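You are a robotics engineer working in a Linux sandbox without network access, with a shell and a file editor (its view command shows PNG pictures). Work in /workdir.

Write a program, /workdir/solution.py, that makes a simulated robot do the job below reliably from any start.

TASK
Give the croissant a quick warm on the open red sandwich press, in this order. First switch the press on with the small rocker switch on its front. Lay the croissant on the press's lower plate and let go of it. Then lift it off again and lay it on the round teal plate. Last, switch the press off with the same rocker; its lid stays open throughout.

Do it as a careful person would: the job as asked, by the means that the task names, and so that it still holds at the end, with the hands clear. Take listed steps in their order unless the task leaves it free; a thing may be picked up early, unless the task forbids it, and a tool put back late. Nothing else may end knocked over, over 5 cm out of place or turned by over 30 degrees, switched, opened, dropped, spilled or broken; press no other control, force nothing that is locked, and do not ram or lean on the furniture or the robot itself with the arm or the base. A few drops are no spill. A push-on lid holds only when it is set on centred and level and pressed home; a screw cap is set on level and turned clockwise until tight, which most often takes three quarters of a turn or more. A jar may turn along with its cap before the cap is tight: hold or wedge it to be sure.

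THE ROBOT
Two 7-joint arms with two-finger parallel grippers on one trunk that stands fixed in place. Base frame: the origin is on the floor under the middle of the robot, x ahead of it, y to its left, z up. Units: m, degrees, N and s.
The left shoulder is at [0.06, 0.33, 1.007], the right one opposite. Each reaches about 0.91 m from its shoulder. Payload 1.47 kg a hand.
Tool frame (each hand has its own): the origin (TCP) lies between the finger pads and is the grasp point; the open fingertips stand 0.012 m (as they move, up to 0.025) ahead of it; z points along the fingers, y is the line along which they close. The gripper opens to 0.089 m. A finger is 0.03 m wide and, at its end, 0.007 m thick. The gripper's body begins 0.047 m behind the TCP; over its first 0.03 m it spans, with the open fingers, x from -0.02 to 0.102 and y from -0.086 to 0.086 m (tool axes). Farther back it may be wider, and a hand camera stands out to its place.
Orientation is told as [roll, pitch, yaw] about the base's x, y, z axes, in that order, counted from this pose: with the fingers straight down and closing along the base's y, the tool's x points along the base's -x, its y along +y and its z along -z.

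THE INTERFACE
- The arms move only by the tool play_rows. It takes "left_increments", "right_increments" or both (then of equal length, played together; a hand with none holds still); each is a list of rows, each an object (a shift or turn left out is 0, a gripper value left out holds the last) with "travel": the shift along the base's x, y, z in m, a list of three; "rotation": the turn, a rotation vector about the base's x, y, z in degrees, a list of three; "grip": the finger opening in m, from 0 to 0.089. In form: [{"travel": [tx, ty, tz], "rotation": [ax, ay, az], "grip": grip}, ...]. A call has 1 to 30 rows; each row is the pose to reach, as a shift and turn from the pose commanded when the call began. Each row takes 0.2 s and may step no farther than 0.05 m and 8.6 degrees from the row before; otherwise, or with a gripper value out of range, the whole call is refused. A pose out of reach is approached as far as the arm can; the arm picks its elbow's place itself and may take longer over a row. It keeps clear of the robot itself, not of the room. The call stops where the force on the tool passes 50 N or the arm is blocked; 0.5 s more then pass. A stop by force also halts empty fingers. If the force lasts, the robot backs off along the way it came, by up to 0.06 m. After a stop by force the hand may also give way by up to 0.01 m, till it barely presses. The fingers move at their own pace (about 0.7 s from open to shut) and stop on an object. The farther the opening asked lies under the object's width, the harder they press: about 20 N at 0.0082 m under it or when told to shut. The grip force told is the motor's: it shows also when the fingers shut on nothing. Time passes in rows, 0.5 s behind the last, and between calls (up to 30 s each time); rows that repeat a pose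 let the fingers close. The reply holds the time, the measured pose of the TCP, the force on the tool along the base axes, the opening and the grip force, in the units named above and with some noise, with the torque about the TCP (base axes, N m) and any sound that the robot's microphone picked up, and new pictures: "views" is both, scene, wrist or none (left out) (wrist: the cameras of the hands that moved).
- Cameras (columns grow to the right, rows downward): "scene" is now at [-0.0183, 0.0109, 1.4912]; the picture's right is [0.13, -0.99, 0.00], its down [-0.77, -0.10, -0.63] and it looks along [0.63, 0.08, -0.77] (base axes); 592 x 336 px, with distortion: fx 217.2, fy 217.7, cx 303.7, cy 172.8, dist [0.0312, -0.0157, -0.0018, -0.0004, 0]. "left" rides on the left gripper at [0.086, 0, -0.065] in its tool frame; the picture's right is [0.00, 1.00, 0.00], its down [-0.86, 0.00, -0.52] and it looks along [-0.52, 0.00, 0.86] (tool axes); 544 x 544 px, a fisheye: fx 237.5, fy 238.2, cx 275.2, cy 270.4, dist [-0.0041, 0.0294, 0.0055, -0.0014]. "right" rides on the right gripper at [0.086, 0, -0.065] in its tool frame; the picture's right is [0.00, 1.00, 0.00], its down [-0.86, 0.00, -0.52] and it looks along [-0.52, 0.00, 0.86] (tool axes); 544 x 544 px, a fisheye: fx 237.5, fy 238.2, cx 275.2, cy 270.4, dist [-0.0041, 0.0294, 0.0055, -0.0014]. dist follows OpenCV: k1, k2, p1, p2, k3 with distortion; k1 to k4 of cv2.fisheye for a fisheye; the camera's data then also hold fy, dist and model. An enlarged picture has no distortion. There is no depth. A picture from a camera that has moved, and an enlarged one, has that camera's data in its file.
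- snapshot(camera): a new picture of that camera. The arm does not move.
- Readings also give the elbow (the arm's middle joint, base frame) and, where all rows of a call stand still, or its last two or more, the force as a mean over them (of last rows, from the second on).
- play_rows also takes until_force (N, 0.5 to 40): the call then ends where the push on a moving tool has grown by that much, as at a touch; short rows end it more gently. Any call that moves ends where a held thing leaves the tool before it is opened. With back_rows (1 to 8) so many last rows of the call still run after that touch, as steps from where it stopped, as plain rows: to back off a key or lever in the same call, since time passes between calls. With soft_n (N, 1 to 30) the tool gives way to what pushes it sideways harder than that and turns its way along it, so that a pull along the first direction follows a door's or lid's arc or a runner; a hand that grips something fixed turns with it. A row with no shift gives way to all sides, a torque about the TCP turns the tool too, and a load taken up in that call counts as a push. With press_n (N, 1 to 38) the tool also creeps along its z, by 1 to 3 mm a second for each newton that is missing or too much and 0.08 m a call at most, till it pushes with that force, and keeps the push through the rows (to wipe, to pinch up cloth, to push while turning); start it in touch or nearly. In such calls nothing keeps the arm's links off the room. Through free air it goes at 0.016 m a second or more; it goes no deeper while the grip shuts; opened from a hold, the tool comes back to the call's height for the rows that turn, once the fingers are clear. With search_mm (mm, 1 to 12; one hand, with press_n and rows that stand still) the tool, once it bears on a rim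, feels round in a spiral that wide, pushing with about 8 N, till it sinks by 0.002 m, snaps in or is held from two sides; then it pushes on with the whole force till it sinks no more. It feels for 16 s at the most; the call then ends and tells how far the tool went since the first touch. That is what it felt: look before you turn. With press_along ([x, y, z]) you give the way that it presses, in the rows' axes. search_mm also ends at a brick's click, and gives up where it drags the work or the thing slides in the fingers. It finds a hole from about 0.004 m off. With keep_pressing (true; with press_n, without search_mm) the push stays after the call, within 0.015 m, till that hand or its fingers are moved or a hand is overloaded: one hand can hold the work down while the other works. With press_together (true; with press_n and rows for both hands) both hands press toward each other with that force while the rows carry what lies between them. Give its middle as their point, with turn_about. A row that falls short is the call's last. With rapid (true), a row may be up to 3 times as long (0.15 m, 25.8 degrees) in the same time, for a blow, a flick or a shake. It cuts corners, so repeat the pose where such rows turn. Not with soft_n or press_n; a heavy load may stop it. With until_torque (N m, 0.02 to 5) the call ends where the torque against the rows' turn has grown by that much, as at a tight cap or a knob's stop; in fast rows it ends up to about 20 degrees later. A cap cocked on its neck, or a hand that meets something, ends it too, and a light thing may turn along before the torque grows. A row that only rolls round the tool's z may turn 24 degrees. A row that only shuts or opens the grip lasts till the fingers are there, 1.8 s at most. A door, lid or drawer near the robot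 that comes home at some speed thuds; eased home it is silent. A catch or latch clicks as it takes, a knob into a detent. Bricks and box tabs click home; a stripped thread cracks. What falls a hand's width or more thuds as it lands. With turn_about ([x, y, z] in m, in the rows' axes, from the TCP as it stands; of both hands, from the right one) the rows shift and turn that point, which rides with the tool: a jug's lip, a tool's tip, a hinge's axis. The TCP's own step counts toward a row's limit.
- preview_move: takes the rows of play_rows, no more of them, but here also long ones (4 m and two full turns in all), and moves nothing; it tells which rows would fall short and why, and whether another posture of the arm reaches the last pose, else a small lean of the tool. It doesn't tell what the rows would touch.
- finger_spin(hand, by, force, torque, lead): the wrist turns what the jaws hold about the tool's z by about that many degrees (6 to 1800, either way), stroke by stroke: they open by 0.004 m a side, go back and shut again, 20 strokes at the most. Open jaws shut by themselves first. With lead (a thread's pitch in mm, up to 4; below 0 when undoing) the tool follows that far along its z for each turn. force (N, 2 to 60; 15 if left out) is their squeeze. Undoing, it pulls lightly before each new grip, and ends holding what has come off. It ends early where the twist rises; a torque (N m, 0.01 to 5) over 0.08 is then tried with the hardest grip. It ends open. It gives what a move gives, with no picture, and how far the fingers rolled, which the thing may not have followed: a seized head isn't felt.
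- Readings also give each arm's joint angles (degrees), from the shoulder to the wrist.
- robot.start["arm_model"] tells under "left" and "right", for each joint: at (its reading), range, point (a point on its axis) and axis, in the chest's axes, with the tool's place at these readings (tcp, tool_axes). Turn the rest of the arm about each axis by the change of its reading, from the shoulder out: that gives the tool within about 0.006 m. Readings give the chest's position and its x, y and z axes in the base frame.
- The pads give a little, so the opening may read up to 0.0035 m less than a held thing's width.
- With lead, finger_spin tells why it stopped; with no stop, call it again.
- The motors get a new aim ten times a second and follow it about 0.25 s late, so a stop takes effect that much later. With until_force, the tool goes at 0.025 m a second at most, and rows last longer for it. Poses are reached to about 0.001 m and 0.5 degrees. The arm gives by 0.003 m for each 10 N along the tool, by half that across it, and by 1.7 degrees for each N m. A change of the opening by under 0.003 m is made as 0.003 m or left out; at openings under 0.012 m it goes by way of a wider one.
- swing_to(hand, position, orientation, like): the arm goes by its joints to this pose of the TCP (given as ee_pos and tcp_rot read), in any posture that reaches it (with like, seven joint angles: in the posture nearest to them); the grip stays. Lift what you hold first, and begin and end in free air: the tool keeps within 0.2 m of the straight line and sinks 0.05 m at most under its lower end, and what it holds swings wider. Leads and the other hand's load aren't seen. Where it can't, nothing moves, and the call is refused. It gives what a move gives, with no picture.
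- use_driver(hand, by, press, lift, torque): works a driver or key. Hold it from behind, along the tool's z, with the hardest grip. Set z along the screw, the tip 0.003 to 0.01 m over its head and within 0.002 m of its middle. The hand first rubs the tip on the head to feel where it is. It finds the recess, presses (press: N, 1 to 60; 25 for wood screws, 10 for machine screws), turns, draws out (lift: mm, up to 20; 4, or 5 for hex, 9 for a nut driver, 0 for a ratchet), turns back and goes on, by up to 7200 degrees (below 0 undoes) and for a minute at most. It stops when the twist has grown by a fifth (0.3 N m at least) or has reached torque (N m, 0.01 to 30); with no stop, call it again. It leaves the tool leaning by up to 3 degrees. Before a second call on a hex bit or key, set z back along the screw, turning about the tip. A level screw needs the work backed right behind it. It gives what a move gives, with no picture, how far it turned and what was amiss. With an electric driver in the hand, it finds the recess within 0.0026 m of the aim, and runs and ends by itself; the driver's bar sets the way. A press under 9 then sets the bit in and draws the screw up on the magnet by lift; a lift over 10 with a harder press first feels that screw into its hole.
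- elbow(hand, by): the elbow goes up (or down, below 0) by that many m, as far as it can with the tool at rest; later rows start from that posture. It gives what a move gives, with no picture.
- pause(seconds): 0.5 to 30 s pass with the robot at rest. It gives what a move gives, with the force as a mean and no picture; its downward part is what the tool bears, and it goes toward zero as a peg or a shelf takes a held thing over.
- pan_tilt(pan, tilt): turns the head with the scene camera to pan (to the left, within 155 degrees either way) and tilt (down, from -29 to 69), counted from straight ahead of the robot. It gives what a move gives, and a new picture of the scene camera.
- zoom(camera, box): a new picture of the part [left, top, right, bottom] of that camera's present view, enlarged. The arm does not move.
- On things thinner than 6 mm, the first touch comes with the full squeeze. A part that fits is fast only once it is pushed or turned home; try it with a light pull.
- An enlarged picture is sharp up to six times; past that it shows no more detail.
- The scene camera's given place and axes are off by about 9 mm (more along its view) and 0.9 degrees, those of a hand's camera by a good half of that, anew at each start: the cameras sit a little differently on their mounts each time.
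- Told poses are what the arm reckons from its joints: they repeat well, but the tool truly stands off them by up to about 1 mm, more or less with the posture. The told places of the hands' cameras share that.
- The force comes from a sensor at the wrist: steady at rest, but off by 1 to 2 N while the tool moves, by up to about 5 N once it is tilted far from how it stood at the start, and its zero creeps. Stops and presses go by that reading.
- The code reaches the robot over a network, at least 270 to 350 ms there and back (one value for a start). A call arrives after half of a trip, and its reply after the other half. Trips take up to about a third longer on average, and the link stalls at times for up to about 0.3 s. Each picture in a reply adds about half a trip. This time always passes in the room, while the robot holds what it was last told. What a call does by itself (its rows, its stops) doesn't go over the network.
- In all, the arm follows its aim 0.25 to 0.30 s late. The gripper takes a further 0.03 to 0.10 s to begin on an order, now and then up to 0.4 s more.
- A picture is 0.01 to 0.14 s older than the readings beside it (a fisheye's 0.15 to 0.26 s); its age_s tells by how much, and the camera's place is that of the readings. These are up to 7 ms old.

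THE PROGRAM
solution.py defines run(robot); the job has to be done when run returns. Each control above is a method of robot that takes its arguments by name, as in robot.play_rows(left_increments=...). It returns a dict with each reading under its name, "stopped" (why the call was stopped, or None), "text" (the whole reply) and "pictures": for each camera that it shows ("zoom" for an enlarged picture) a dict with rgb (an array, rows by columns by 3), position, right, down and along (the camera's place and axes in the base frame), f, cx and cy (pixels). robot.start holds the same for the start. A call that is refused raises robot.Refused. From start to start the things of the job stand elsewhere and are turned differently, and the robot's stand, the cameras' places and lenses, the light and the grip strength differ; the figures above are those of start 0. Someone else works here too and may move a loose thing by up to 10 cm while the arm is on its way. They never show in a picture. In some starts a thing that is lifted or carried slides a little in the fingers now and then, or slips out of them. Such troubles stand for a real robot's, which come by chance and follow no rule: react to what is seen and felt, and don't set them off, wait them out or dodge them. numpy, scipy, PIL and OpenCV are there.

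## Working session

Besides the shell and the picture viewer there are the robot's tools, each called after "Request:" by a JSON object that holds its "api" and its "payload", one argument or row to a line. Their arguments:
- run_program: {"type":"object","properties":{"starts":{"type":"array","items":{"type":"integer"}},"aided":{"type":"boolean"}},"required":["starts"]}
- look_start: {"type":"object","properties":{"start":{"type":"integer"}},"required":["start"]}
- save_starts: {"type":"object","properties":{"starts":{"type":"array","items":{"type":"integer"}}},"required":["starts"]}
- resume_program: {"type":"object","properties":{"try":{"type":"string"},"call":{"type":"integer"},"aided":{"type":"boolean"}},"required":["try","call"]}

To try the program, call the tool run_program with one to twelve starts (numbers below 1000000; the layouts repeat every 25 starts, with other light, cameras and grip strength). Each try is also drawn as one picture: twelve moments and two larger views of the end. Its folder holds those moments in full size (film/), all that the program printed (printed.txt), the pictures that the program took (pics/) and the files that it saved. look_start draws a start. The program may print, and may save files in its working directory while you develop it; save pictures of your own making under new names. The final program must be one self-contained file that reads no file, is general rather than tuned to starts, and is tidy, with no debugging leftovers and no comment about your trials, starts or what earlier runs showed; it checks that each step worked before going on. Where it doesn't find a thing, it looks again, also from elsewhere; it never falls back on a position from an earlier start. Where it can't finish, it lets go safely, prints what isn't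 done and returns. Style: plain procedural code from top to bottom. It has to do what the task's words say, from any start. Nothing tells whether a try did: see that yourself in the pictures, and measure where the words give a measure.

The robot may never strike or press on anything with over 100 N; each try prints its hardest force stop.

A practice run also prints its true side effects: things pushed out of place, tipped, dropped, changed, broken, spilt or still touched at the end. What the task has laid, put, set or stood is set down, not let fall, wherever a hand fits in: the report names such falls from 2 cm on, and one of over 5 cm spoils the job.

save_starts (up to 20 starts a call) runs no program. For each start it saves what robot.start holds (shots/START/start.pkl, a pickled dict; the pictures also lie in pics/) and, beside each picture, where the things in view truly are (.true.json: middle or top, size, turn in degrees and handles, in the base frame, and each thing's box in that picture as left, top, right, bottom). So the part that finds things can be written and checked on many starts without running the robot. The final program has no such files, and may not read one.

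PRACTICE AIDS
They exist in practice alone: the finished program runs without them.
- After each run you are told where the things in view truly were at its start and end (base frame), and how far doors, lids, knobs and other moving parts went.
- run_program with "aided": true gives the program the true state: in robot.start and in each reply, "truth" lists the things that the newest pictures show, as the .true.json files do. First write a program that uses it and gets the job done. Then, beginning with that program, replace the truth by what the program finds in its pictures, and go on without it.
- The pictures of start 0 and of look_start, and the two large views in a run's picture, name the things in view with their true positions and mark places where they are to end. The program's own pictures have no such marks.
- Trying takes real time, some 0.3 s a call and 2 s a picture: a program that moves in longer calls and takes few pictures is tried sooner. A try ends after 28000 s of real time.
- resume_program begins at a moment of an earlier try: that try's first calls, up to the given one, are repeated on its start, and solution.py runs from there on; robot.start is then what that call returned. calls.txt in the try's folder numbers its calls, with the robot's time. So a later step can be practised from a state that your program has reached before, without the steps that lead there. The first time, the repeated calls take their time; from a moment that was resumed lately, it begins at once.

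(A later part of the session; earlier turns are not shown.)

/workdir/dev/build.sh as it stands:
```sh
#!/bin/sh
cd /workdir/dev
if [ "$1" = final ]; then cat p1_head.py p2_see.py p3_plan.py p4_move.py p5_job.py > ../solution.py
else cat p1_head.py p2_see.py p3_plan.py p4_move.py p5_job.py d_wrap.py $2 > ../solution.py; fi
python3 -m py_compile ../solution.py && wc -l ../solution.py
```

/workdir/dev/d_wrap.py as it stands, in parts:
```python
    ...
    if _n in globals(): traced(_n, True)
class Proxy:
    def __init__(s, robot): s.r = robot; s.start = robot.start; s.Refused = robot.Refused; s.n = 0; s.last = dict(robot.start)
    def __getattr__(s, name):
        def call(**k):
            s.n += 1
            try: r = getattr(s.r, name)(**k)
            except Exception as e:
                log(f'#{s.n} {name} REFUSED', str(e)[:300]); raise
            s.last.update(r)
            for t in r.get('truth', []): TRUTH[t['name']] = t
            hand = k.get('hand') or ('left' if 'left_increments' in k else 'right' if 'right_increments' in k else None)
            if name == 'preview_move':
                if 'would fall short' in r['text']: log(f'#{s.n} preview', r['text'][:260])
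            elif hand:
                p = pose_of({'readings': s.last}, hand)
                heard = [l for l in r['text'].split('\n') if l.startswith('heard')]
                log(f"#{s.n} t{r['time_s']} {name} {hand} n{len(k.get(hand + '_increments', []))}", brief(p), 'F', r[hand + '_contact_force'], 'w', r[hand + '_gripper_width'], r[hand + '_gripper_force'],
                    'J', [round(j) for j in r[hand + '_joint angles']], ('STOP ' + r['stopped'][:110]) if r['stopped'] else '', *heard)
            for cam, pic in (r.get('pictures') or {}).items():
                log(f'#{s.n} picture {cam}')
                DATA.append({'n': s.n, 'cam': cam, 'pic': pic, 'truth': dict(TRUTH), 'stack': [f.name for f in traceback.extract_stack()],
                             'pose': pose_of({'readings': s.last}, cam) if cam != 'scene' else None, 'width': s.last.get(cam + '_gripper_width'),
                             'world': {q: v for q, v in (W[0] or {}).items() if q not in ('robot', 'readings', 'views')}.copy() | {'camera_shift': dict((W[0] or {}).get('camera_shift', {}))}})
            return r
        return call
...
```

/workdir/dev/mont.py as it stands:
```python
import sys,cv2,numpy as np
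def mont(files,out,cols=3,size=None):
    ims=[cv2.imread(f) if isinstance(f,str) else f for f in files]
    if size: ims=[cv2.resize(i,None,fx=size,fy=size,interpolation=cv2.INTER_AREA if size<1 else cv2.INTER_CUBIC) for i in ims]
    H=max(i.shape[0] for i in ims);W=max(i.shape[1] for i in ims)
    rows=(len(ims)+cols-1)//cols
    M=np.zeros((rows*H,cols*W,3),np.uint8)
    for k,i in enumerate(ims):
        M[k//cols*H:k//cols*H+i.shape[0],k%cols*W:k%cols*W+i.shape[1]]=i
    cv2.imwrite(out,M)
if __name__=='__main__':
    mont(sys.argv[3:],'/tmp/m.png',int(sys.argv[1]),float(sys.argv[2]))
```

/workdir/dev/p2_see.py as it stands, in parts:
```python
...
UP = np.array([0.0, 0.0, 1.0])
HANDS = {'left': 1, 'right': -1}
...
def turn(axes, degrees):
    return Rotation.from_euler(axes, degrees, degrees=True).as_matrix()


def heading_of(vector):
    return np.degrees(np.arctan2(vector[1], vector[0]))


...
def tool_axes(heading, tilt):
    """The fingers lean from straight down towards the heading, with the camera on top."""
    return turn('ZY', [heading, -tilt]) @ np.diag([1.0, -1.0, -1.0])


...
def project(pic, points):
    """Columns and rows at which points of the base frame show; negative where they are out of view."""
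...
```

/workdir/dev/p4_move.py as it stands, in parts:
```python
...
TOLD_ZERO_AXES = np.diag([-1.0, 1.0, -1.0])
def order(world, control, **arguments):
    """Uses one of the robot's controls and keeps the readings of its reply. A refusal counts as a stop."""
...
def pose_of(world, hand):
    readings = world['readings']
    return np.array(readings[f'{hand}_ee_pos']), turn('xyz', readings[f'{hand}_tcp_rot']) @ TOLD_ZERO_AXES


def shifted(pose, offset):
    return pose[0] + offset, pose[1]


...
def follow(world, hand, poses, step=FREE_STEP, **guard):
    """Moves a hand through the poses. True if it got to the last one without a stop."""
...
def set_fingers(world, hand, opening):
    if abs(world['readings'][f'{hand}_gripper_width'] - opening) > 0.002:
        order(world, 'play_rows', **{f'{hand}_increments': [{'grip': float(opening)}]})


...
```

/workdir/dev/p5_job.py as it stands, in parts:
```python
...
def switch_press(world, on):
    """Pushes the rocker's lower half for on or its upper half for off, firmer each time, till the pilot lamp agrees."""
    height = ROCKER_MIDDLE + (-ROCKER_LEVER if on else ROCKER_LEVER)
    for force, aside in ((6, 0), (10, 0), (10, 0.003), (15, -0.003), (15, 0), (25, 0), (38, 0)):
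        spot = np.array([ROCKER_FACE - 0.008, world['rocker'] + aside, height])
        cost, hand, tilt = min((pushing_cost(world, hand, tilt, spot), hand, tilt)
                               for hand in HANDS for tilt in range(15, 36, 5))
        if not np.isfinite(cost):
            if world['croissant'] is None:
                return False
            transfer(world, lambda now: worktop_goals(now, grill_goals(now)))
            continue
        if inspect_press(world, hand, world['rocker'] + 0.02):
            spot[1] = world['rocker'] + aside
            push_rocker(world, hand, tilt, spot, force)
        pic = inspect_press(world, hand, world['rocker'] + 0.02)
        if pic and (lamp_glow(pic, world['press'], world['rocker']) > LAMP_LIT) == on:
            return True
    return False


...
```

View /workdir/runs/010_start22/film.png

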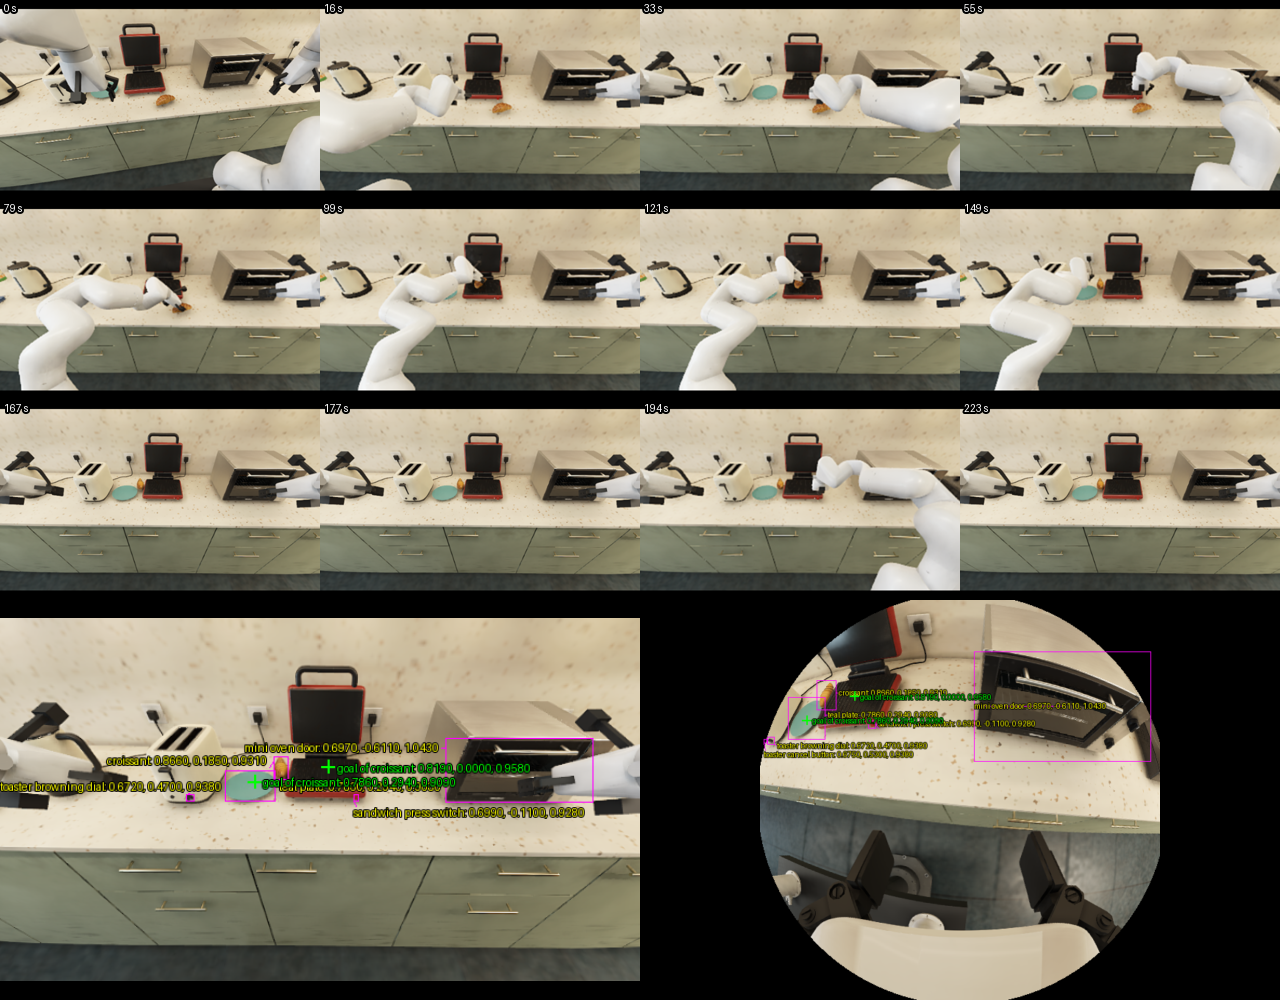

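```bash
cd /workdir/runs && for s in 22 13; do echo == $s; grep -B7 -A13 "held thing left" 010_start$s/log.txt | grep -v "picture" | cut -c1-250; done; echo; for s in 1 13; do echo == $s; grep -A12 "^  push_rocker" 010_start$s/log.txt | grep "push_rocker\|n26\|n27\|STOP" | cut -c1-220; grep "camera_shift\|find_rocker\|find_press" 010_start$s/log.txt | sed -n '4,12p' | cut -c1-150; done
```

```text
== 22
    => reach_round True  
    squeeze  left
      #44 t85.1 play_rows left n1 <[0.6072, -0.1211, 0.9351] [-71, -42, 180]> F [-0.2, -0.2, 0.1] w 0.0748 0.0 J [33, 30, 4, 95, 50, 28, -75] 
      #45 t86.7 play_rows left n1 <[0.6072, -0.1212, 0.9352] [-71, -42, 180]> F [-0.2, -0.2, 0.1] w 0.0719 0.1 J [33, 30, 4, 95, 50, 28, -75] 
      #46 t88.4 play_rows left n1 <[0.6072, -0.1212, 0.9352] [-71, -42, 180]> F [-0.2, -0.2, 0.0] w 0.0687 0.3 J [33, 30, 4, 95, 50, 28, -75] 
      #47 t89.5 play_rows left n1 <[0.6071, -0.1212, 0.9352] [-71, -42, 180]> F [-0.2, -0.2, 0.0] w 0.0661 0.0 J [33, 30, 4, 95, 50, 28, -75] 
      #48 t90.8 play_rows left n1 <[0.6072, -0.1211, 0.9357] [-71, -42, -180]> F [-0.1, -0.2, 1.1] w 0.0615 1.7 J [33, 30, 3, 95, 50, 28, -75] 
      #49 t92.6 play_rows left n1 <[0.6066, -0.1209, 0.9342] [-71, -42, 180]> F [-0.4, -0.1, 0.0] w 0.0571 8.0 J [33, 30, 4, 95, 50, 28, -75] STOP stopped in row 1 (left hand): the held thing left the tool; the commanded pose is now the measured one
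    => squeeze True  
    #50 t94.5 play_rows left n5 <[0.6067, -0.1203, 0.9546] [-71, -42, 180]> F [-0.2, -0.1, -0.8] w 0.0568 2.5 J [34, 28, 3, 94, 48, 30, -72] 
    carry_to  left 157 <[0.8143, 0.0285, 0.985] [-30, 0, 0]> grill_goals
      #51 t99.4 play_rows left n20 <[0.8103, 0.0302, 1.0141] [-30, -42, 180]> F [-0.7, -0.9, 1.9] w 0.0568 2.1 J [32, 45, -18, 64, 32, 33, -27] 
    => carry_to None  
    set_down  left 157
      #52 t100.9 play_rows left n16 <[0.8099, 0.0306, 1.0129] [-30, -42, 180]> F [-0.4, -0.3, 0.6] w 0.0563 1.7 J [32, 45, -18, 65, 32, 33, -27] STOP stopped in row 3 (left hand): the force on the tool changed by as much as was asked; the commanded p
      #53 t102.7 play_rows left n15 <[0.8099, 0.0308, 1.0124] [-30, -42, -180]> F [-0.3, -0.3, 0.1] w 0.0563 0.9 J [32, 44, -18, 65, 32, 33, -27] STOP stopped in row 4 (left hand): the force on the tool changed by as much as was asked; the commanded 
    => set_down True  
    let_go  left 157
      #54 t104.3 play_rows left n1 <[0.8099, 0.0308, 1.0124] [-30, -42, -180]> F [-0.2, -0.3, 0.0] w 0.0887 0.0 J [32, 44, -18, 65, 32, 33, -27] 
      #55 t106.9 play_rows left n9 <[0.7934, 0.0396, 1.0743] [-30, -42, 180]> F [-0.2, -0.2, -0.2] w 0.0887 0.0 J [33, 38, -20, 65, 29, 39, -25] 
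    => let_go None  
--
    => reach_round True  
    squeeze  left
      #68 t127.5 play_rows left n1 <[0.8203, 0.027, 0.9938] [-28, -42, 180]> F [-0.2, -0.4, 0.0] w 0.0748 0.0 J [31, 48, -17, 62, 30, 32, -23] 
      #69 t129.1 play_rows left n1 <[0.8203, 0.027, 0.9938] [-28, -42, 180]> F [-0.3, -0.4, 0.0] w 0.0719 0.1 J [31, 48, -17, 62, 30, 32, -23] 
      #70 t130.2 play_rows left n1 <[0.8203, 0.027, 0.9938] [-28, -42, 180]> F [-0.2, -0.4, 0.0] w 0.0687 0.1 J [31, 48, -17, 62, 30, 32, -23] 
      #71 t132.0 play_rows left n1 <[0.8203, 0.0269, 0.9938] [-28, -42, 180]> F [-0.3, -0.6, 0.0] w 0.0661 0.2 J [31, 48, -17, 62, 30, 32, -23] 
      #72 t133.7 play_rows left n1 <[0.8201, 0.0268, 0.9942] [-28, -42, 180]> F [-0.4, -0.3, 0.5] w 0.0612 1.4 J [31, 48, -17, 62, 30, 32, -23] 
      #73 t135.4 play_rows left n1 <[0.8201, 0.0266, 0.9929] [-28, -42, -180]> F [0.0, -0.2, -0.3] w 0.058 2.4 J [32, 48, -18, 62, 29, 32, -23] STOP stopped in row 1 (left hand): the held thing left the tool; the commanded pose is now the measured on
    => squeeze True  
    #74 t138.6 play_rows left n5 <[0.8198, 0.027, 1.0133] [-29, -42, -179]> F [-0.2, -0.4, 2.3] w 0.0577 2.6 J [31, 48, -18, 60, 28, 34, -22] 
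    carry_to  left 157 <[0.7967, 0.2944, 0.933] [20, 0, 0]> plate_goals
      #75 t144.3 play_rows left n20 <[0.7924, 0.2925, 0.9611] [20, -42, 180]> F [-0.4, -0.6, -0.1] w 0.0563 0.0 J [45, 42, -49, 92, 24, 21, 16] 
    => carry_to None  
    set_down  left 157
    => set_down False  
    let_go  left 157
      #76 t145.9 play_rows left n1 <[0.7925, 0.2924, 0.9613] [20, -42, 180]> F [-0.5, -0.7, 0.0] w 0.0884 0.0 J [45, 42, -49, 92, 24, 21, 16] 
      #77 t148.6 play_rows left n9 <[0.7751, 0.2859, 1.0235] [21, -42, 180]> F [-0.6, -0.5, -0.4] w 0.0884 0.0 J [51, 36, -55, 93, 19, 27, 18] 
    => let_go None  
    find_again  left
== 13
    => reach_round True  
    squeeze  right
      #57 t102.4 play_rows right n1 <[0.8388, -0.3163, 0.9368] [-70, -41, -167]> F [-0.3, -0.4, 0.3] w 0.0749 0.1 J [-1, 56, 23, 53, -64, 64, 100] 
      #58 t103.4 play_rows right n1 <[0.8389, -0.3163, 0.9368] [-70, -41, -167]> F [-0.1, -0.2, 0.3] w 0.072 0.3 J [-1, 56, 23, 53, -64, 64, 100] 
      #59 t105.0 play_rows right n1 <[0.8389, -0.3162, 0.9369] [-70, -41, -166]> F [-0.1, -0.4, 0.6] w 0.0691 1.4 J [-1, 56, 23, 53, -64, 64, 100] 
      #60 t106.2 play_rows right n1 <[0.8388, -0.316, 0.937] [-70, -41, -166]> F [-0.5, -0.2, 1.0] w 0.066 2.5 J [-1, 56, 23, 53, -64, 64, 100] 
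    => squeeze True  
    #61 t107.5 play_rows right n5 <[0.8385, -0.3168, 0.9492] [-70, -41, -166]> F [-0.4, -0.6, 0.2] w 0.0653 0.6 J [-1, 55, 23, 52, -63, 65, 98] STOP stopped in row 3 (right hand): the held thing left the tool; the commanded pose is now the measured o
    set_down  right 409
    => set_down False  
    let_go  right 409
      #62 t109.0 play_rows right n1 <[0.8385, -0.3166, 0.9488] [-70, -41, -167]> F [-0.4, -0.5, 0.2] w 0.0888 0.1 J [-1, 55, 23, 52, -63, 65, 98] 
      #63 t111.6 play_rows right n9 <[0.8206, -0.3052, 1.0109] [-70, -41, -166]> F [-0.5, -0.5, 0.1] w 0.0888 0.0 J [0, 49, 24, 53, -61, 70, 96] 
    => let_go None  
    find_again  right
      find_plate None  
      find_croissant {frame:<[0.8365, -0.3179, 0.9269] [109, 0, 0]> fit:0.9848 cost:0.1111} ERR [-0.5, 0.1, -0.1] 0.4 
    => find_again True  
  => transfer False  
  transfer  grill_goals
--
    => reach_round True  
    squeeze  right
      #75 t128.3 play_rows right n1 <[0.8314, -0.3136, 0.9363] [-70, -41, -167]> F [-0.4, -0.5, 0.2] w 0.0749 0.1 J [-1, 53, 21, 58, -63, 62, 101] 
      #76 t129.9 play_rows right n1 <[0.8314, -0.3136, 0.9364] [-70, -41, -167]> F [-0.5, -0.6, 0.1] w 0.072 0.0 J [-1, 53, 21, 58, -63, 62, 101] 
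      #77 t130.9 play_rows right n1 <[0.8314, -0.3136, 0.9364] [-70, -41, -167]> F [-0.4, -0.4, 0.4] w 0.0689 0.3 J [-1, 53, 21, 58, -63, 62, 101] 
      #78 t132.5 play_rows right n1 <[0.8314, -0.3135, 0.9365] [-70, -41, -167]> F [-0.5, -0.1, 0.4] w 0.0665 0.6 J [-1, 53, 21, 58, -63, 62, 101] 
      #79 t133.7 play_rows right n1 <[0.8314, -0.3133, 0.9371] [-70, -41, -167]> F [-1.0, -0.1, 0.9] w 0.0629 1.5 J [-1, 53, 21, 58, -63, 62, 101] 
      #80 t135.5 play_rows right n1 <[0.8307, -0.3133, 0.9364] [-70, -41, -166]> F [-0.4, -0.3, 0.4] w 0.0629 8.5 J [-1, 52, 21, 58, -63, 62, 101] STOP stopped in row 1 (right hand): the held thing left the tool; the commanded pose is now the measure
    => squeeze True  
    #81 t137.3 play_rows right n5 <[0.8303, -0.3134, 0.9572] [-70, -41, -166]> F [-0.6, -0.2, -0.4] w 0.0605 1.9 J [-1, 52, 21, 56, -62, 64, 99] 
    carry_to  right 408 <[0.81, 0.0025, 0.985] [170, 0, 0]> grill_goals
      #82 t143.3 play_rows right n25 <[0.8042, 0.0003, 1.0139] [-9, -41, -167]> F [0.0, -0.5, -0.7] w 0.0605 2.2 J [5, 51, 38, 59, -57, 43, 57] 
    => carry_to None  
    set_down  right 408
      #83 t147.3 play_rows right n14 <[0.8041, 0.0013, 0.9948] [-9, -41, -167]> F [-0.3, -0.7, 0.2] w 0.0605 1.9 J [4, 53, 40, 60, -61, 42, 59] STOP stopped in row 14 (right hand): the force on the tool changed by as much as was asked; the commanded 
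    => set_down True  
    let_go  right 408
      #84 t148.5 play_rows right n1 <[0.8041, 0.0013, 0.9948] [-9, -41, -167]> F [-0.1, -0.5, -0.1] w 0.0888 0.0 J [4, 53, 40, 60, -61, 42, 59] 
      #85 t151.3 play_rows right n9 <[0.7852, -0.01, 1.0556] [-9, -41, -167]> F [-0.1, -0.6, -0.2] w 0.0888 0.0 J [1, 45, 43, 64, -56, 45, 56] 
    => let_go None  
    find_again  right
--
      #104 t187.2 play_rows left n1 <[0.8097, 0.0022, 0.9943] [-10, -42, -180]> F [0.8, 0.3, -0.2] w 0.066 0.2 J [12, 50, 25, 59, -45, 38, 39] 
      #105 t188.5 play_rows left n1 <[0.8096, 0.0024, 0.9945] [-10, -42, -180]> F [0.7, 0.1, 0.3] w 0.0624 1.2 J [12, 50, 25, 59, -45, 38, 39] 
      #106 t189.7 play_rows left n1 <[0.8095, 0.0025, 0.9945] [-10, -42, -180]> F [0.6, 0.5, 1.7] w 0.0605 1.7 J [12, 50, 25, 59, -45, 38, 39] 
      #107 t190.9 play_rows left n1 <[0.8095, 0.0027, 0.9943] [-10, -42, 180]> F [0.4, 0.7, 0.7] w 0.0576 2.7 J [12, 50, 25, 58, -45, 39, 38] 
    => squeeze True  
    #108 t192.8 play_rows left n5 <[0.81, 0.0014, 1.0133] [-10, -42, 180]> F [0.9, 0.2, -0.9] w 0.0576 3.0 J [12, 50, 26, 56, -44, 41, 36] 
    carry_to  left 402 <[0.5891, 0.2787, 0.933] [170, 0, 0]> plate_goals
      #109 t197.6 play_rows left n26 <[0.6358, 0.2161, 0.982] [-10, -42, -180]> F [0.4, 0.2, -0.9] w 0.0576 2.3 J [-30, 4, 39, 131, -18, 4, 16] STOP stopped in row 20 (left hand): the held thing left the tool; the commanded pose is now the measured o
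      find_plate {middle:[0.5924, 0.2789, 0.906] fit:0.3889} ERR [-0.6, -1.1] 
      choose_goal  left 402 ([36..<[0.5924, 0.2789, 0.933] [-10, 0, 0]>],arr)
      => choose_goal <[0.5924, 0.2789, 0.933] [170, 0, 0]>  
      #112 t200.7 play_rows left n7 <[0.5876, 0.2793, 0.9615] [-10, -42, 180]> F [1.1, 0.2, -0.4] w 0.0576 2.9 J [-29, -6, 40, 140, 50, 3, -47] 
      find_plate {middle:[0.5924, 0.2802, 0.906] fit:0.6389} ERR [-0.6, 0.2] 
    => carry_to None  
    set_down  left 402
      #114 t204.8 play_rows left n15 <[0.5878, 0.2795, 0.944] [-10, -42, 180]> F [0.4, 0.3, -1.1] w 0.0576 2.3 J [-26, -2, 39, 140, 55, -1, -52] STOP stopped in row 14 (left hand): the force on the tool changed by as much as was asked; the commanded 
    => set_down True  
    let_go  left 402
      #115 t206.3 play_rows left n1 <[0.5871, 0.2794, 0.9444] [-10, -42, 180]> F [0.7, 0.3, -0.6] w 0.0888 0.0 J [-26, -2, 39, 140, 56, -1, -52] 

== 1
  push_rocker  right 25 [-0.131, -0.1062, 0.921] 6
    #24 t49.8 play_rows right n26 <[0.6643, -0.1601, 0.9365] [0, -25, 180]> F [-0.6, 0.5, -0.7] w 0.0 22.6 J [-24, 24, 45, 107, -40, 37, 44] 
  => push_rocker None  
  push_rocker  right 25 [-0.131, -0.1068, 0.921] 10
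    #40 t80.6 play_rows right n26 <[0.6643, -0.1602, 0.9369] [0, -25, 179]> F [-0.4, 0.4, -1.2] w 0.0 22.7 J [-25, 24, 47, 106, -43, 39, 46]  heard: click
  => push_rocker None  
  push_rocker  right 25 [-0.131, -0.1062, 0.935] 6
    #107 t207.5 play_rows right n26 <[0.664, -0.1604, 0.9513] [0, -25, -180]> F [-0.6, 0.3, -1.0] w 0.0 22.8 J [14, 16, 4, 108, -15, 33, 28] 
  => push_rocker None  
  push_rocker  right 25 [-0.131, -0.1065, 0.935] 10
    #123 t237.6 play_rows right n26 <[0.6658, -0.1604, 0.9511] [0, -25, -180]> F [-0.5, 0.5, -0.4] w 0.0 22.1 J [14, 17, 3, 107, -14, 33, 27]  heard: click
  => push_rocker None  
  camera_shift {shift:[0.007, -0.002, -0.018] fit:0.90490675}  
  find_press {frame:<[0.8182, -0.0446, 0.0] [1, 0, 0]> fit:0.8983362} ERR [-0.8, 5.4] 
  find_rocker -0.1012  
  camera_shift {shift:[-0.0085, -0.0004, 0.0083] fit:0.92152655}  
  find_press {frame:<[0.8162, -0.0543, -0.0] [0, 0, 0]> fit:0.8863821} ERR [-2.8, -4.3] 
  find_rocker -0.1057  
    camera_shift {shift:[-0.0005, 0.0003, 0.0005] fit:0.8970413}  
    find_press {frame:<[0.8152, -0.0543, -0.0] [0, 0, 0]> fit:0.88166654} ERR [-3.8, -4.3] 
    find_rocker -0.1062  
== 13
  push_rocker  right 25 [-0.131, -0.1087, 0.921] 6
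    #24 t47.4 play_rows right n26 <[0.6642, -0.1067, 0.937] [0, -25, 180]> F [0.1, -0.4, 0.1] w 0.0 22.7 J [-12, 26, 40, 102, -41, 40, 49] 
  => push_rocker None  
  push_rocker  right 25 [-0.131, -0.1092, 0.921] 10
    #40 t75.9 play_rows right n26 <[0.665, -0.1072, 0.9371] [0, -25, -180]> F [0.1, -0.5, 0.1] w 0.0 22.4 J [-12, 26, 39, 102, -40, 40, 49]  heard: click
  => push_rocker None  
  push_rocker  right 25 [-0.131, -0.1097, 0.935] 6
    #130 t238.6 play_rows right n26 <[0.6631, -0.1063, 0.9511] [0, -25, -180]> F [-0.5, -0.7, 0.0] w 0.0 17.3 J [-12, 25, 40, 101, -39, 41, 48]  heard: click
  => push_rocker None  
  camera_shift {shift:[-0.0048, 0.0037, 0.0063] fit:0.9695151}  
  find_press {frame:<[0.8193, 0.004, 0.0] [0, 0, 0]> fit:0.89492536} ERR [0.3, 4.0] 
  find_rocker -0.1015  
  camera_shift {shift:[-0.0083, -0.0003, 0.0004] fit:0.90350544}  
  find_press {frame:<[0.8149, 0.0021, 0.0] [0, 0, 0]> fit:0.8954673} ERR [-4.1, 2.1] 
  find_rocker -0.1075  
    camera_shift {shift:[-0.0004, 0.0005, -0.0002] fit:0.9214819}  
    find_press {frame:<[0.8146, 0.0021, -0.0] [0, 0, 0]> fit:0.89159524} ERR [-4.4, 2.1] 
    find_rocker -0.1087  
```

```bash
cd /workdir/dev && python3 - <<'EOF'
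s=open('d_wrap.py').read()
s=s.replace("""'J', [round(j) for j in r[hand + '_joint angles']],""","""'J', [round(j) for j in r[hand + '_joint angles']], held(p, r),""")
s=s.replace("class Proxy:","""def held(p, r):
    c = [t for t in r.get('truth', []) if t['name'] == 'croissant']
    if not c or np.linalg.norm(c[0]['centre'] - p[0]) > 0.13: return ''
    c = c[0]; h = turn('z', heading_of(p[1][:, 0] + p[1][:, 2]))
    return f"C{((c['centre'] - p[0]) @ h * 1000).round().astype(int).tolist()} y{c['yaw']:.0f} t{c.get('tilt')} foot{c['foot_top_z'][0]}"
class Proxy:""")
open('d_wrap.py','w').write(s)
EOF
cat > x1.py <<'EOF'

def _run(robot):
    world = {'robot': robot, 'readings': robot.start, 'camera_shift': {hand: np.zeros(3) for hand in HANDS}}
    hand='left'
    P=pose_of(world,hand)
    side=P[1][:,1]*np.sign(-P[1][0,1]); side[2]=0
    A=tool_axes(heading_of(-side),80)
    cam=P[0]+0.2*side+[0,0,0.02]
    pos=cam-A@[0.086,0,-0.065]; pos[2]=max(pos[2],0.99)
    r=order(world,'swing_to',hand='right',position=pos.tolist(),orientation=Rotation.from_matrix(A@TOLD_ZERO_AXES).as_euler('xyz',degrees=True).tolist())
    def see():
        pic=order(world,'snapshot',camera='right')['pictures']['right']
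        u,v=project(pic,P[0]+[0,0,0.01]); order(world,'zoom',camera='right',box=[int(u-110),int(v-90),int(u+110),int(v+90)])
    see()
    for g in (0.072,0.069,0.066,0.063,0.060):
        set_fingers(world,hand,g)
        if g<0.065: see()
    order(world,'pause',seconds=1)
    for dz in (0.02,0.02,-0.02):
        follow(world,hand,[shifted(pose_of(world,hand),dz*UP)],0.005); see()
    order(world,'pause',seconds=3)
EOF
./build.sh dev x1.py; sed -n '40,46p' ../runs/010_start22/calls.txt
```

```text
1111 ../solution.py
40 78.9 s play_rows
41 79.3 s snapshot
42 83.2 s play_rows
43 83.6 s snapshot
44 85.1 s play_rows
45 86.7 s play_rows
46 88.4 s play_rows
```

Request:
{"api": "resume_program", "payload": {
  "try": "010_start22",
  "call": 43,
  "aided": true
}}

```text
start 22: the program crashed; ended at 89 s after 3 calls; force stops 0; side effects: none; picture: runs/011_start22/film.png
truly, at the start (base frame, m): sandwich press switch middle [0.699, -0.11, 0.928], turned to -7.0 degrees (shut -7.0, open 7.0); croissant middle [0.607, -0.124, 0.927], turned 109.0 degrees; second sandwich press plate top [0.819, 0.0, 0.958], turned -90.0 degrees; teal plate middle [0.789, 0.294, 0.908], turned -7.0 degrees; mini oven door middle [0.697, -0.611, 1.043], turned to -0.0 degrees (shut 0.0, open 88.0); mini oven temperature dial middle [0.683, -0.831, 1.092], turned to -0.0 degrees (shut 0.0, open 270.0); mini oven timer dial middle [0.683, -0.831, 0.994], turned to 0.0 degrees (shut 0.0, open 270.0)
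truly, at the end (base frame, m): sandwich press switch middle [0.699, -0.11, 0.927], turned to 7.0 degrees (shut -7.0, open 7.0); croissant middle [0.607, -0.124, 0.927], turned 109.0 degrees; second sandwich press plate top [0.819, 0.0, 0.958], turned -90.0 degrees; teal plate middle [0.789, 0.294, 0.908], turned -7.0 degrees; sandwich press middle [0.836, 0.0, 0.934], turned -90.0 degrees; sandwich press cord middle [1.04, -0.135, 0.928]; sandwich press plate middle [0.999, 0.0, 1.106], turned to 100.0 degrees (shut 0.0, open 100.0)
truly, parts that move: sandwich press switch turns from -7 (shut) to 7 (open) degrees: -7 at the start, -7 to 7 on the way, 7 at the end; mini oven door turns from 0 (shut) to 88 (open) degrees: -0 at the start, -0 to -0 on the way, -0 at the end; mini oven temperature dial turns from 0 (shut) to 270 (open) degrees: -0 at the start, -0 to -0 on the way, -0 at the end; mini oven timer dial turns from 0 (shut) to 270 (open) degrees: 0 at the start, 0 to 0 on the way, 0 at the end; toaster browning dial turns from 0 (shut) to 250 (open) degrees: 100 at the start, 100 to 100 on the way, 100 at the end; toaster lever slides from 0 (shut) to 76 (open) mm: -0 at the start, -0 to -0 on the way, -0 at the end; sandwich press plate turns from 0 (shut) to 100 (open) degrees: 100 at the start, 100 to 100 on the way, 100 at the end
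Traceback (most recent call last):
  File "solution.py", line 1088, in run
    try: _run(Proxy(robot))
         ~~~~^^^^^^^^^^^^^^
  File "solution.py", line 1104, in _run
    see()
    ~~~^^
  File "solution.py", line 1103, in see
    u,v=project(pic,P[0]+[0,0,0.01]); order(world,'zoom',camera='right',box=[int(u-110),int(v-90),int(u+110),int(v+90)])
                                      ~~~~~^^^^^^^^^^^^^^^^^^^^^^^^^^^^^^^^^^^^^^^^^^^^^^^^^^^^^^^^^^^^^^^^^^^^^^^^^^^^^
  File "solution.py", line 567, in order
    reply = getattr(robot, control)(**arguments)
  File "solution.py", line 1081, in call
    'pose': pose_of({'readings': s.last}, cam) if cam != 'scene' else None, 'width': s.last.get(cam + '_gripper_width'),
            ~~~~~~~^^^^^^^^^^^^^^^^^^^^^^^^^^^
  File "solution.py", line 576, in pose_of
    return np.array(readings[f'{hand}_ee_pos']), turn('xyz', readings[f'{hand}_tcp_rot']) @ TOLD_ZERO_AXES
                    ~~~~~~~~^^^^^^^^^^^^^^^^^^
KeyError: 'zoom_ee_pos'
```

```bash
cd /workdir/dev && sed -i "s/if cam != 'scene' else None/if cam in HANDS else None/" d_wrap.py && ./build.sh dev x1.py
```

```text
1111 ../solution.py
```

Request:
{"api": "resume_program", "payload": {
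  "try": "010_start22",
  "call": 43,
  "aided": true
}}

```text
start 22: the program ran to its end; ended at 114 s after 23 calls; force stops 0; side effects: treat croissant is still touched; picture: runs/012_start22/film.png
truly, at the start (base frame, m): sandwich press switch middle [0.699, -0.11, 0.928], turned to -7.0 degrees (shut -7.0, open 7.0); croissant middle [0.607, -0.124, 0.927], turned 109.0 degrees; second sandwich press plate top [0.819, 0.0, 0.958], turned -90.0 degrees; teal plate middle [0.789, 0.294, 0.908], turned -7.0 degrees; mini oven door middle [0.697, -0.611, 1.043], turned to -0.0 degrees (shut 0.0, open 88.0); mini oven temperature dial middle [0.683, -0.831, 1.092], turned to -0.0 degrees (shut 0.0, open 270.0); mini oven timer dial middle [0.683, -0.831, 0.994], turned to 0.0 degrees (shut 0.0, open 270.0)
truly, at the end (base frame, m): sandwich press switch middle [0.699, -0.11, 0.927], turned to 7.0 degrees (shut -7.0, open 7.0); croissant middle [0.61, -0.125, 0.948], turned 110.0 degrees; teal plate middle [0.789, 0.294, 0.908], turned -7.0 degrees; sandwich press middle [0.836, 0.0, 0.934], turned -90.0 degrees; sandwich press cord middle [1.04, -0.135, 0.928]; sandwich press plate middle [0.999, 0.0, 1.106], turned to 100.0 degrees (shut 0.0, open 100.0)
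truly, parts that move: sandwich press switch turns from -7 (shut) to 7 (open) degrees: -7 at the start, -7 to 7 on the way, 7 at the end; mini oven door turns from 0 (shut) to 88 (open) degrees: -0 at the start, -0 to -0 on the way, -0 at the end; mini oven temperature dial turns from 0 (shut) to 270 (open) degrees: -0 at the start, -0 to -0 on the way, -0 at the end; mini oven timer dial turns from 0 (shut) to 270 (open) degrees: 0 at the start, 0 to 0 on the way, 0 at the end; sandwich press plate turns from 0 (shut) to 100 (open) degrees: 100 at the start, 100 to 100 on the way, 100 at the end
```

```bash
cd /workdir/runs/012_start22 && grep -v picture log.txt | cut -c1-260; cd ../../dev; python3 mont.py 3 0.9 ../runs/012_start22/pics/*zoom.png
```

```text
#1 t88.0 swing_to right n0 <[0.4643, -0.171, 0.99] [20, -80, 180]> F [-0.3, 0.0, -0.1] w 0.0887 0.1 J [-39, -86, 85, 166, 163, 44, -84]  
#4 t90.5 play_rows left n1 <[0.6072, -0.1209, 0.9351] [-71, -42, 180]> F [-0.2, -0.3, -0.1] w 0.0719 0.1 J [33, 30, 4, 95, 50, 28, -75] C[3, -1, -8] y109 t0 foot0.9 
#5 t92.1 play_rows left n1 <[0.6071, -0.121, 0.9351] [-71, -42, 180]> F [-0.5, -0.4, -0.2] w 0.0687 0.5 J [33, 30, 4, 95, 50, 28, -75] C[3, 0, -8] y110 t0 foot0.9 
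#6 t93.2 play_rows left n1 <[0.6071, -0.1211, 0.9352] [-71, -42, 180]> F [-0.5, -0.4, -0.2] w 0.0661 0.4 J [33, 30, 4, 95, 50, 28, -75] C[2, 1, -8] y110 t0 foot0.9 
#7 t94.6 play_rows left n1 <[0.6072, -0.1209, 0.9355] [-71, -42, 180]> F [-0.3, -0.2, -0.3] w 0.0635 2.5 J [33, 30, 3, 95, 50, 28, -74] C[4, 2, -8] y110 t0 foot0.9 STOP stopped in row 1 (left hand): the held thing left the tool; the commanded pose is now the m
#10 t97.5 play_rows left n1 <[0.6073, -0.1211, 0.9348] [-71, -42, -180]> F [-0.1, -0.2, -0.7] w 0.0609 1.6 J [33, 30, 4, 94, 50, 28, -75] C[5, 1, -8] y110 t0 foot0.9 STOP stopped in row 1 (left hand): the held thing left the tool; the commanded pose is now the
#14 t102.4 play_rows left n5 <[0.6076, -0.1211, 0.9545] [-71, -42, -180]> F [0.0, -0.2, -0.9] w 0.0609 1.2 J [34, 28, 3, 94, 48, 30, -72] C[4, 1, -7] y110 t0 foot0.92 
#17 t105.4 play_rows left n5 <[0.6069, -0.1212, 0.9749] [-71, -42, -180]> F [-0.1, 0.0, -0.8] w 0.0609 1.8 J [34, 27, 2, 93, 46, 32, -70] C[5, 2, -7] y110 t0 foot0.94 
#20 t108.5 play_rows left n5 <[0.6072, -0.1216, 0.9548] [-71, -42, -180]> F [-0.2, 0.1, -0.7] w 0.0609 1.2 J [33, 28, 3, 94, 47, 30, -72] C[4, 2, -8] y110 t0 foot0.92 
```

View /tmp/m.png

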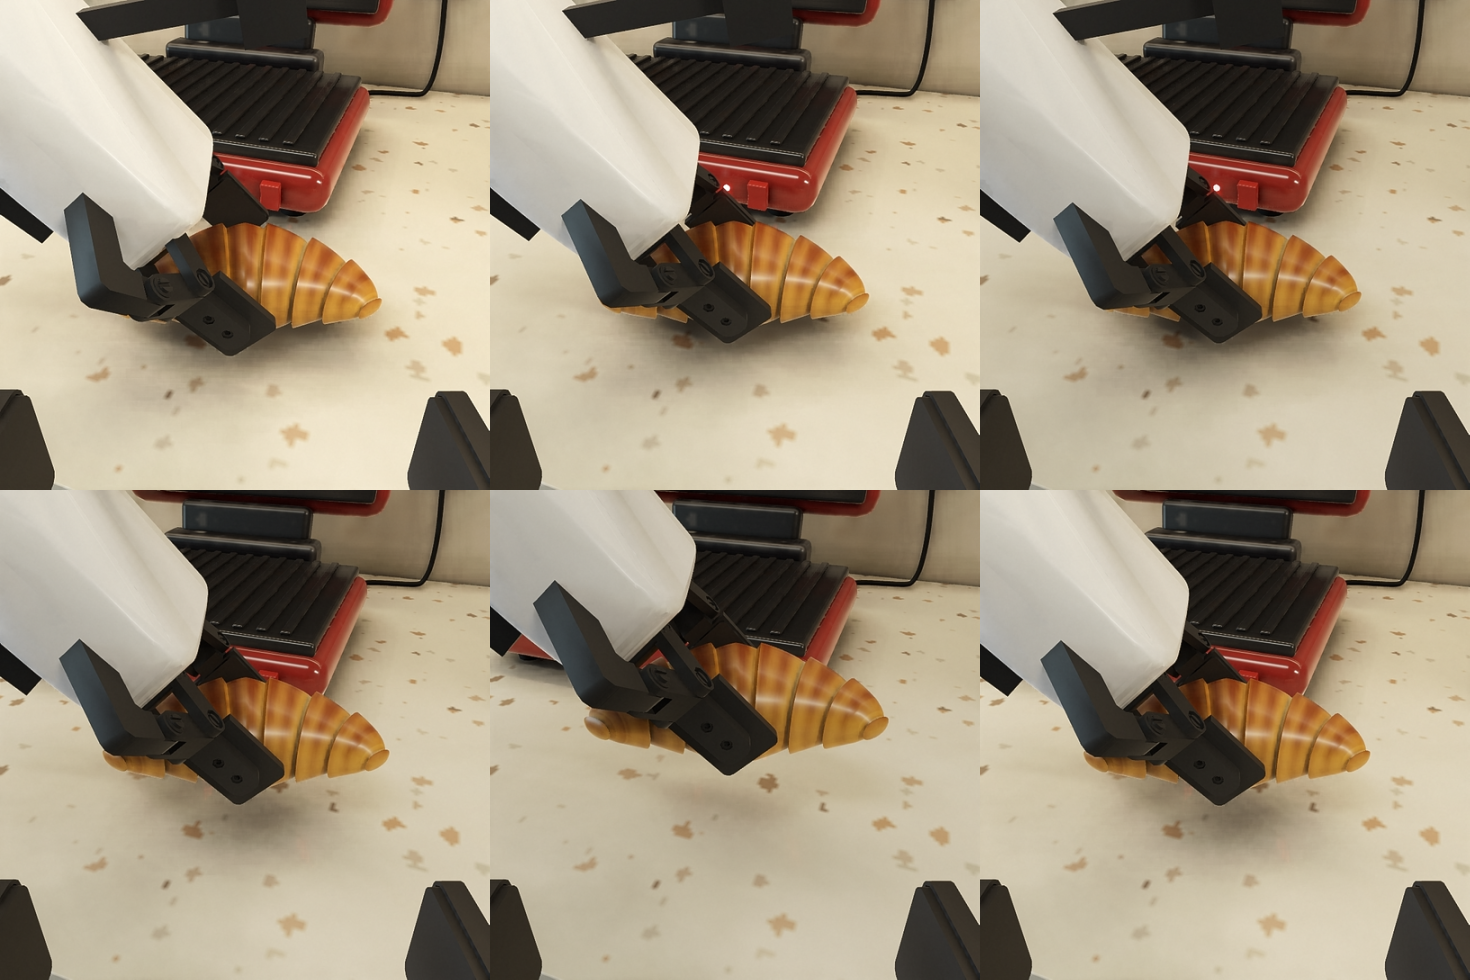

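```bash
cd /workdir/dev && sed -i 's/((6, 0), (10, 0), (10, 0.003), (15, -0.003), (15, 0), (25, 0), (38, 0))/((12, 0), (16, 0), (16, 0.003), (16, -0.003), (25, 0), (38, 0))/' p5_job.py && ./build.sh
```

```text
1090 ../solution.py
```

Request:
{"api": "run_program", "payload": {
  "starts": [22,47,72],
  "aided": true
}}

```text
start 22: the program ran to its end; ended at 204 s after 102 calls; force stops 0; side effects: treat croissant broken; picture: runs/013_start22/film.png
truly, at the start (base frame, m): sandwich press switch middle [0.699, -0.11, 0.928], turned to -7.0 degrees (shut -7.0, open 7.0); croissant middle [0.607, -0.124, 0.927], turned 109.0 degrees; second sandwich press plate top [0.819, 0.0, 0.958], turned -90.0 degrees; teal plate middle [0.789, 0.294, 0.908], turned -7.0 degrees; mini oven door middle [0.697, -0.611, 1.043], turned to -0.0 degrees (shut 0.0, open 88.0); mini oven temperature dial middle [0.683, -0.831, 1.092], turned to -0.0 degrees (shut 0.0, open 270.0); mini oven timer dial middle [0.683, -0.831, 0.994], turned to 0.0 degrees (shut 0.0, open 270.0)
truly, at the end (base frame, m): sandwich press switch middle [0.699, -0.11, 0.928], turned to -7.0 degrees (shut -7.0, open 7.0); croissant middle [0.793, 0.299, 0.933], turned -169.0 degrees; second sandwich press plate top [0.819, 0.0, 0.958], turned -90.0 degrees; teal plate middle [0.789, 0.294, 0.908], turned -7.0 degrees; toaster browning dial middle [0.672, 0.47, 0.938], turned to 100.0 degrees (shut 0.0, open 250.0); mini oven door middle [0.697, -0.611, 1.043], turned to -0.0 degrees (shut 0.0, open 88.0); toaster cancel button middle [0.675, 0.53, 0.938], slid to -0.0 (shut 0.0, open 0.002)
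truly, parts that move: sandwich press switch turns from -7 (shut) to 7 (open) degrees: -7 at the start, -7 to 7 on the way, -7 at the end; mini oven door turns from 0 (shut) to 88 (open) degrees: -0 at the start, -0 to -0 on the way, -0 at the end; mini oven temperature dial turns from 0 (shut) to 270 (open) degrees: -0 at the start, -0 to -0 on the way, -0 at the end; mini oven timer dial turns from 0 (shut) to 270 (open) degrees: 0 at the start, 0 to 0 on the way, 0 at the end; toaster browning dial turns from 0 (shut) to 250 (open) degrees: 100 at the start, 100 to 100 on the way, 100 at the end; toaster cancel button slides from 0 (shut) to 2 (open) mm: -0 at the start, -0 to -0 on the way, -0 at the end; toaster lever slides from 0 (shut) to 76 (open) mm: -0 at the start, -0 to -0 on the way, -0 at the end; sandwich press plate turns from 0 (shut) to 100 (open) degrees: 100 at the start, 100 to 100 on the way, 100 at the end
The croissant was warmed and lies on the teal plate; the press is off.

start 47: the program ran to its end; ended at 200 s after 104 calls; force stops 0; side effects: none; picture: runs/013_start47/film.png
truly, at the start (base frame, m): sandwich press switch middle [0.699, -0.11, 0.928], turned to -7.0 degrees (shut -7.0, open 7.0); croissant middle [0.607, -0.124, 0.927], turned 109.0 degrees; second sandwich press plate top [0.819, 0.0, 0.958], turned -90.0 degrees; teal plate middle [0.789, 0.294, 0.908], turned -7.0 degrees
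truly, at the end (base frame, m): sandwich press switch middle [0.699, -0.11, 0.928], turned to -7.0 degrees (shut -7.0, open 7.0); croissant middle [0.788, 0.294, 0.933], turned -159.0 degrees; second sandwich press plate top [0.819, 0.0, 0.958], turned -90.0 degrees; teal plate middle [0.789, 0.294, 0.908], turned -7.0 degrees; toaster browning dial middle [0.671, 0.47, 0.938], turned to 100.0 degrees (shut 0.0, open 250.0); mini oven door middle [0.697, -0.611, 1.043], turned to -0.0 degrees (shut 0.0, open 88.0); toaster cancel button middle [0.675, 0.53, 0.938], slid to -0.0 (shut 0.0, open 0.002)
truly, parts that move: sandwich press switch turns from -7 (shut) to 7 (open) degrees: -7 at the start, -7 to 7 on the way, -7 at the end; toaster browning dial turns from 0 (shut) to 250 (open) degrees: 100 at the start, 100 to 100 on the way, 100 at the end; mini oven door turns from 0 (shut) to 88 (open) degrees: -0 at the start, -0 to -0 on the way, -0 at the end; toaster cancel button slides from 0 (shut) to 2 (open) mm: -0 at the start, -0 to -0 on the way, -0 at the end; toaster lever slides from 0 (shut) to 76 (open) mm: -0 at the start, -0 to -0 on the way, -0 at the end; sandwich press plate turns from 0 (shut) to 100 (open) degrees: 100 at the start, 100 to 100 on the way, 100 at the end; napkin drawer slides from 0 (shut) to 420 (open) mm: -0 at the start, -0 to -0 on the way, -0 at the end
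The croissant was warmed and lies on the teal plate; the press is off.

start 72: the program ran to its end; ended at 196 s after 102 calls; force stops 0; side effects: none; picture: runs/013_start72/film.png
truly, at the start (base frame, m): sandwich press switch middle [0.699, -0.11, 0.928], turned to -7.0 degrees (shut -7.0, open 7.0); croissant middle [0.607, -0.124, 0.927], turned 109.0 degrees; second sandwich press plate top [0.819, 0.0, 0.958], turned -90.0 degrees; teal plate middle [0.789, 0.294, 0.908], turned -7.0 degrees; mini oven door middle [0.697, -0.611, 1.043], turned to -0.0 degrees (shut 0.0, open 88.0); mini oven temperature dial middle [0.683, -0.831, 1.092], turned to -0.0 degrees (shut 0.0, open 270.0); mini oven timer dial middle [0.683, -0.831, 0.994], turned to 0.0 degrees (shut 0.0, open 270.0)
truly, at the end (base frame, m): sandwich press switch middle [0.699, -0.11, 0.928], turned to -7.0 degrees (shut -7.0, open 7.0); croissant middle [0.791, 0.289, 0.933], turned -160.0 degrees; second sandwich press plate top [0.819, 0.0, 0.958], turned -90.0 degrees; teal plate middle [0.789, 0.294, 0.908], turned -7.0 degrees; toaster browning dial middle [0.672, 0.47, 0.938], turned to 100.0 degrees (shut 0.0, open 250.0); mini oven door middle [0.697, -0.611, 1.043], turned to -0.0 degrees (shut 0.0, open 88.0); toaster cancel button middle [0.675, 0.53, 0.938], slid to -0.0 (shut 0.0, open 0.002)
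truly, parts that move: sandwich press switch turns from -7 (shut) to 7 (open) degrees: -7 at the start, -7 to 7 on the way, -7 at the end; mini oven door turns from 0 (shut) to 88 (open) degrees: -0 at the start, -0 to -0 on the way, -0 at the end; mini oven temperature dial turns from 0 (shut) to 270 (open) degrees: -0 at the start, -0 to -0 on the way, -0 at the end; mini oven timer dial turns from 0 (shut) to 270 (open) degrees: 0 at the start, 0 to 0 on the way, 0 at the end; toaster browning dial turns from 0 (shut) to 250 (open) degrees: 100 at the start, 100 to 100 on the way, 100 at the end; toaster cancel button slides from 0 (shut) to 2 (open) mm: -0 at the start, -0 to -0 on the way, -0 at the end; toaster lever slides from 0 (shut) to 76 (open) mm: -0 at the start, -0 to -0 on the way, -0 at the end; sandwich press plate turns from 0 (shut) to 100 (open) degrees: 100 at the start, 100 to 100 on the way, 100 at the end
The croissant was warmed and lies on the teal plate; the press is off.
```

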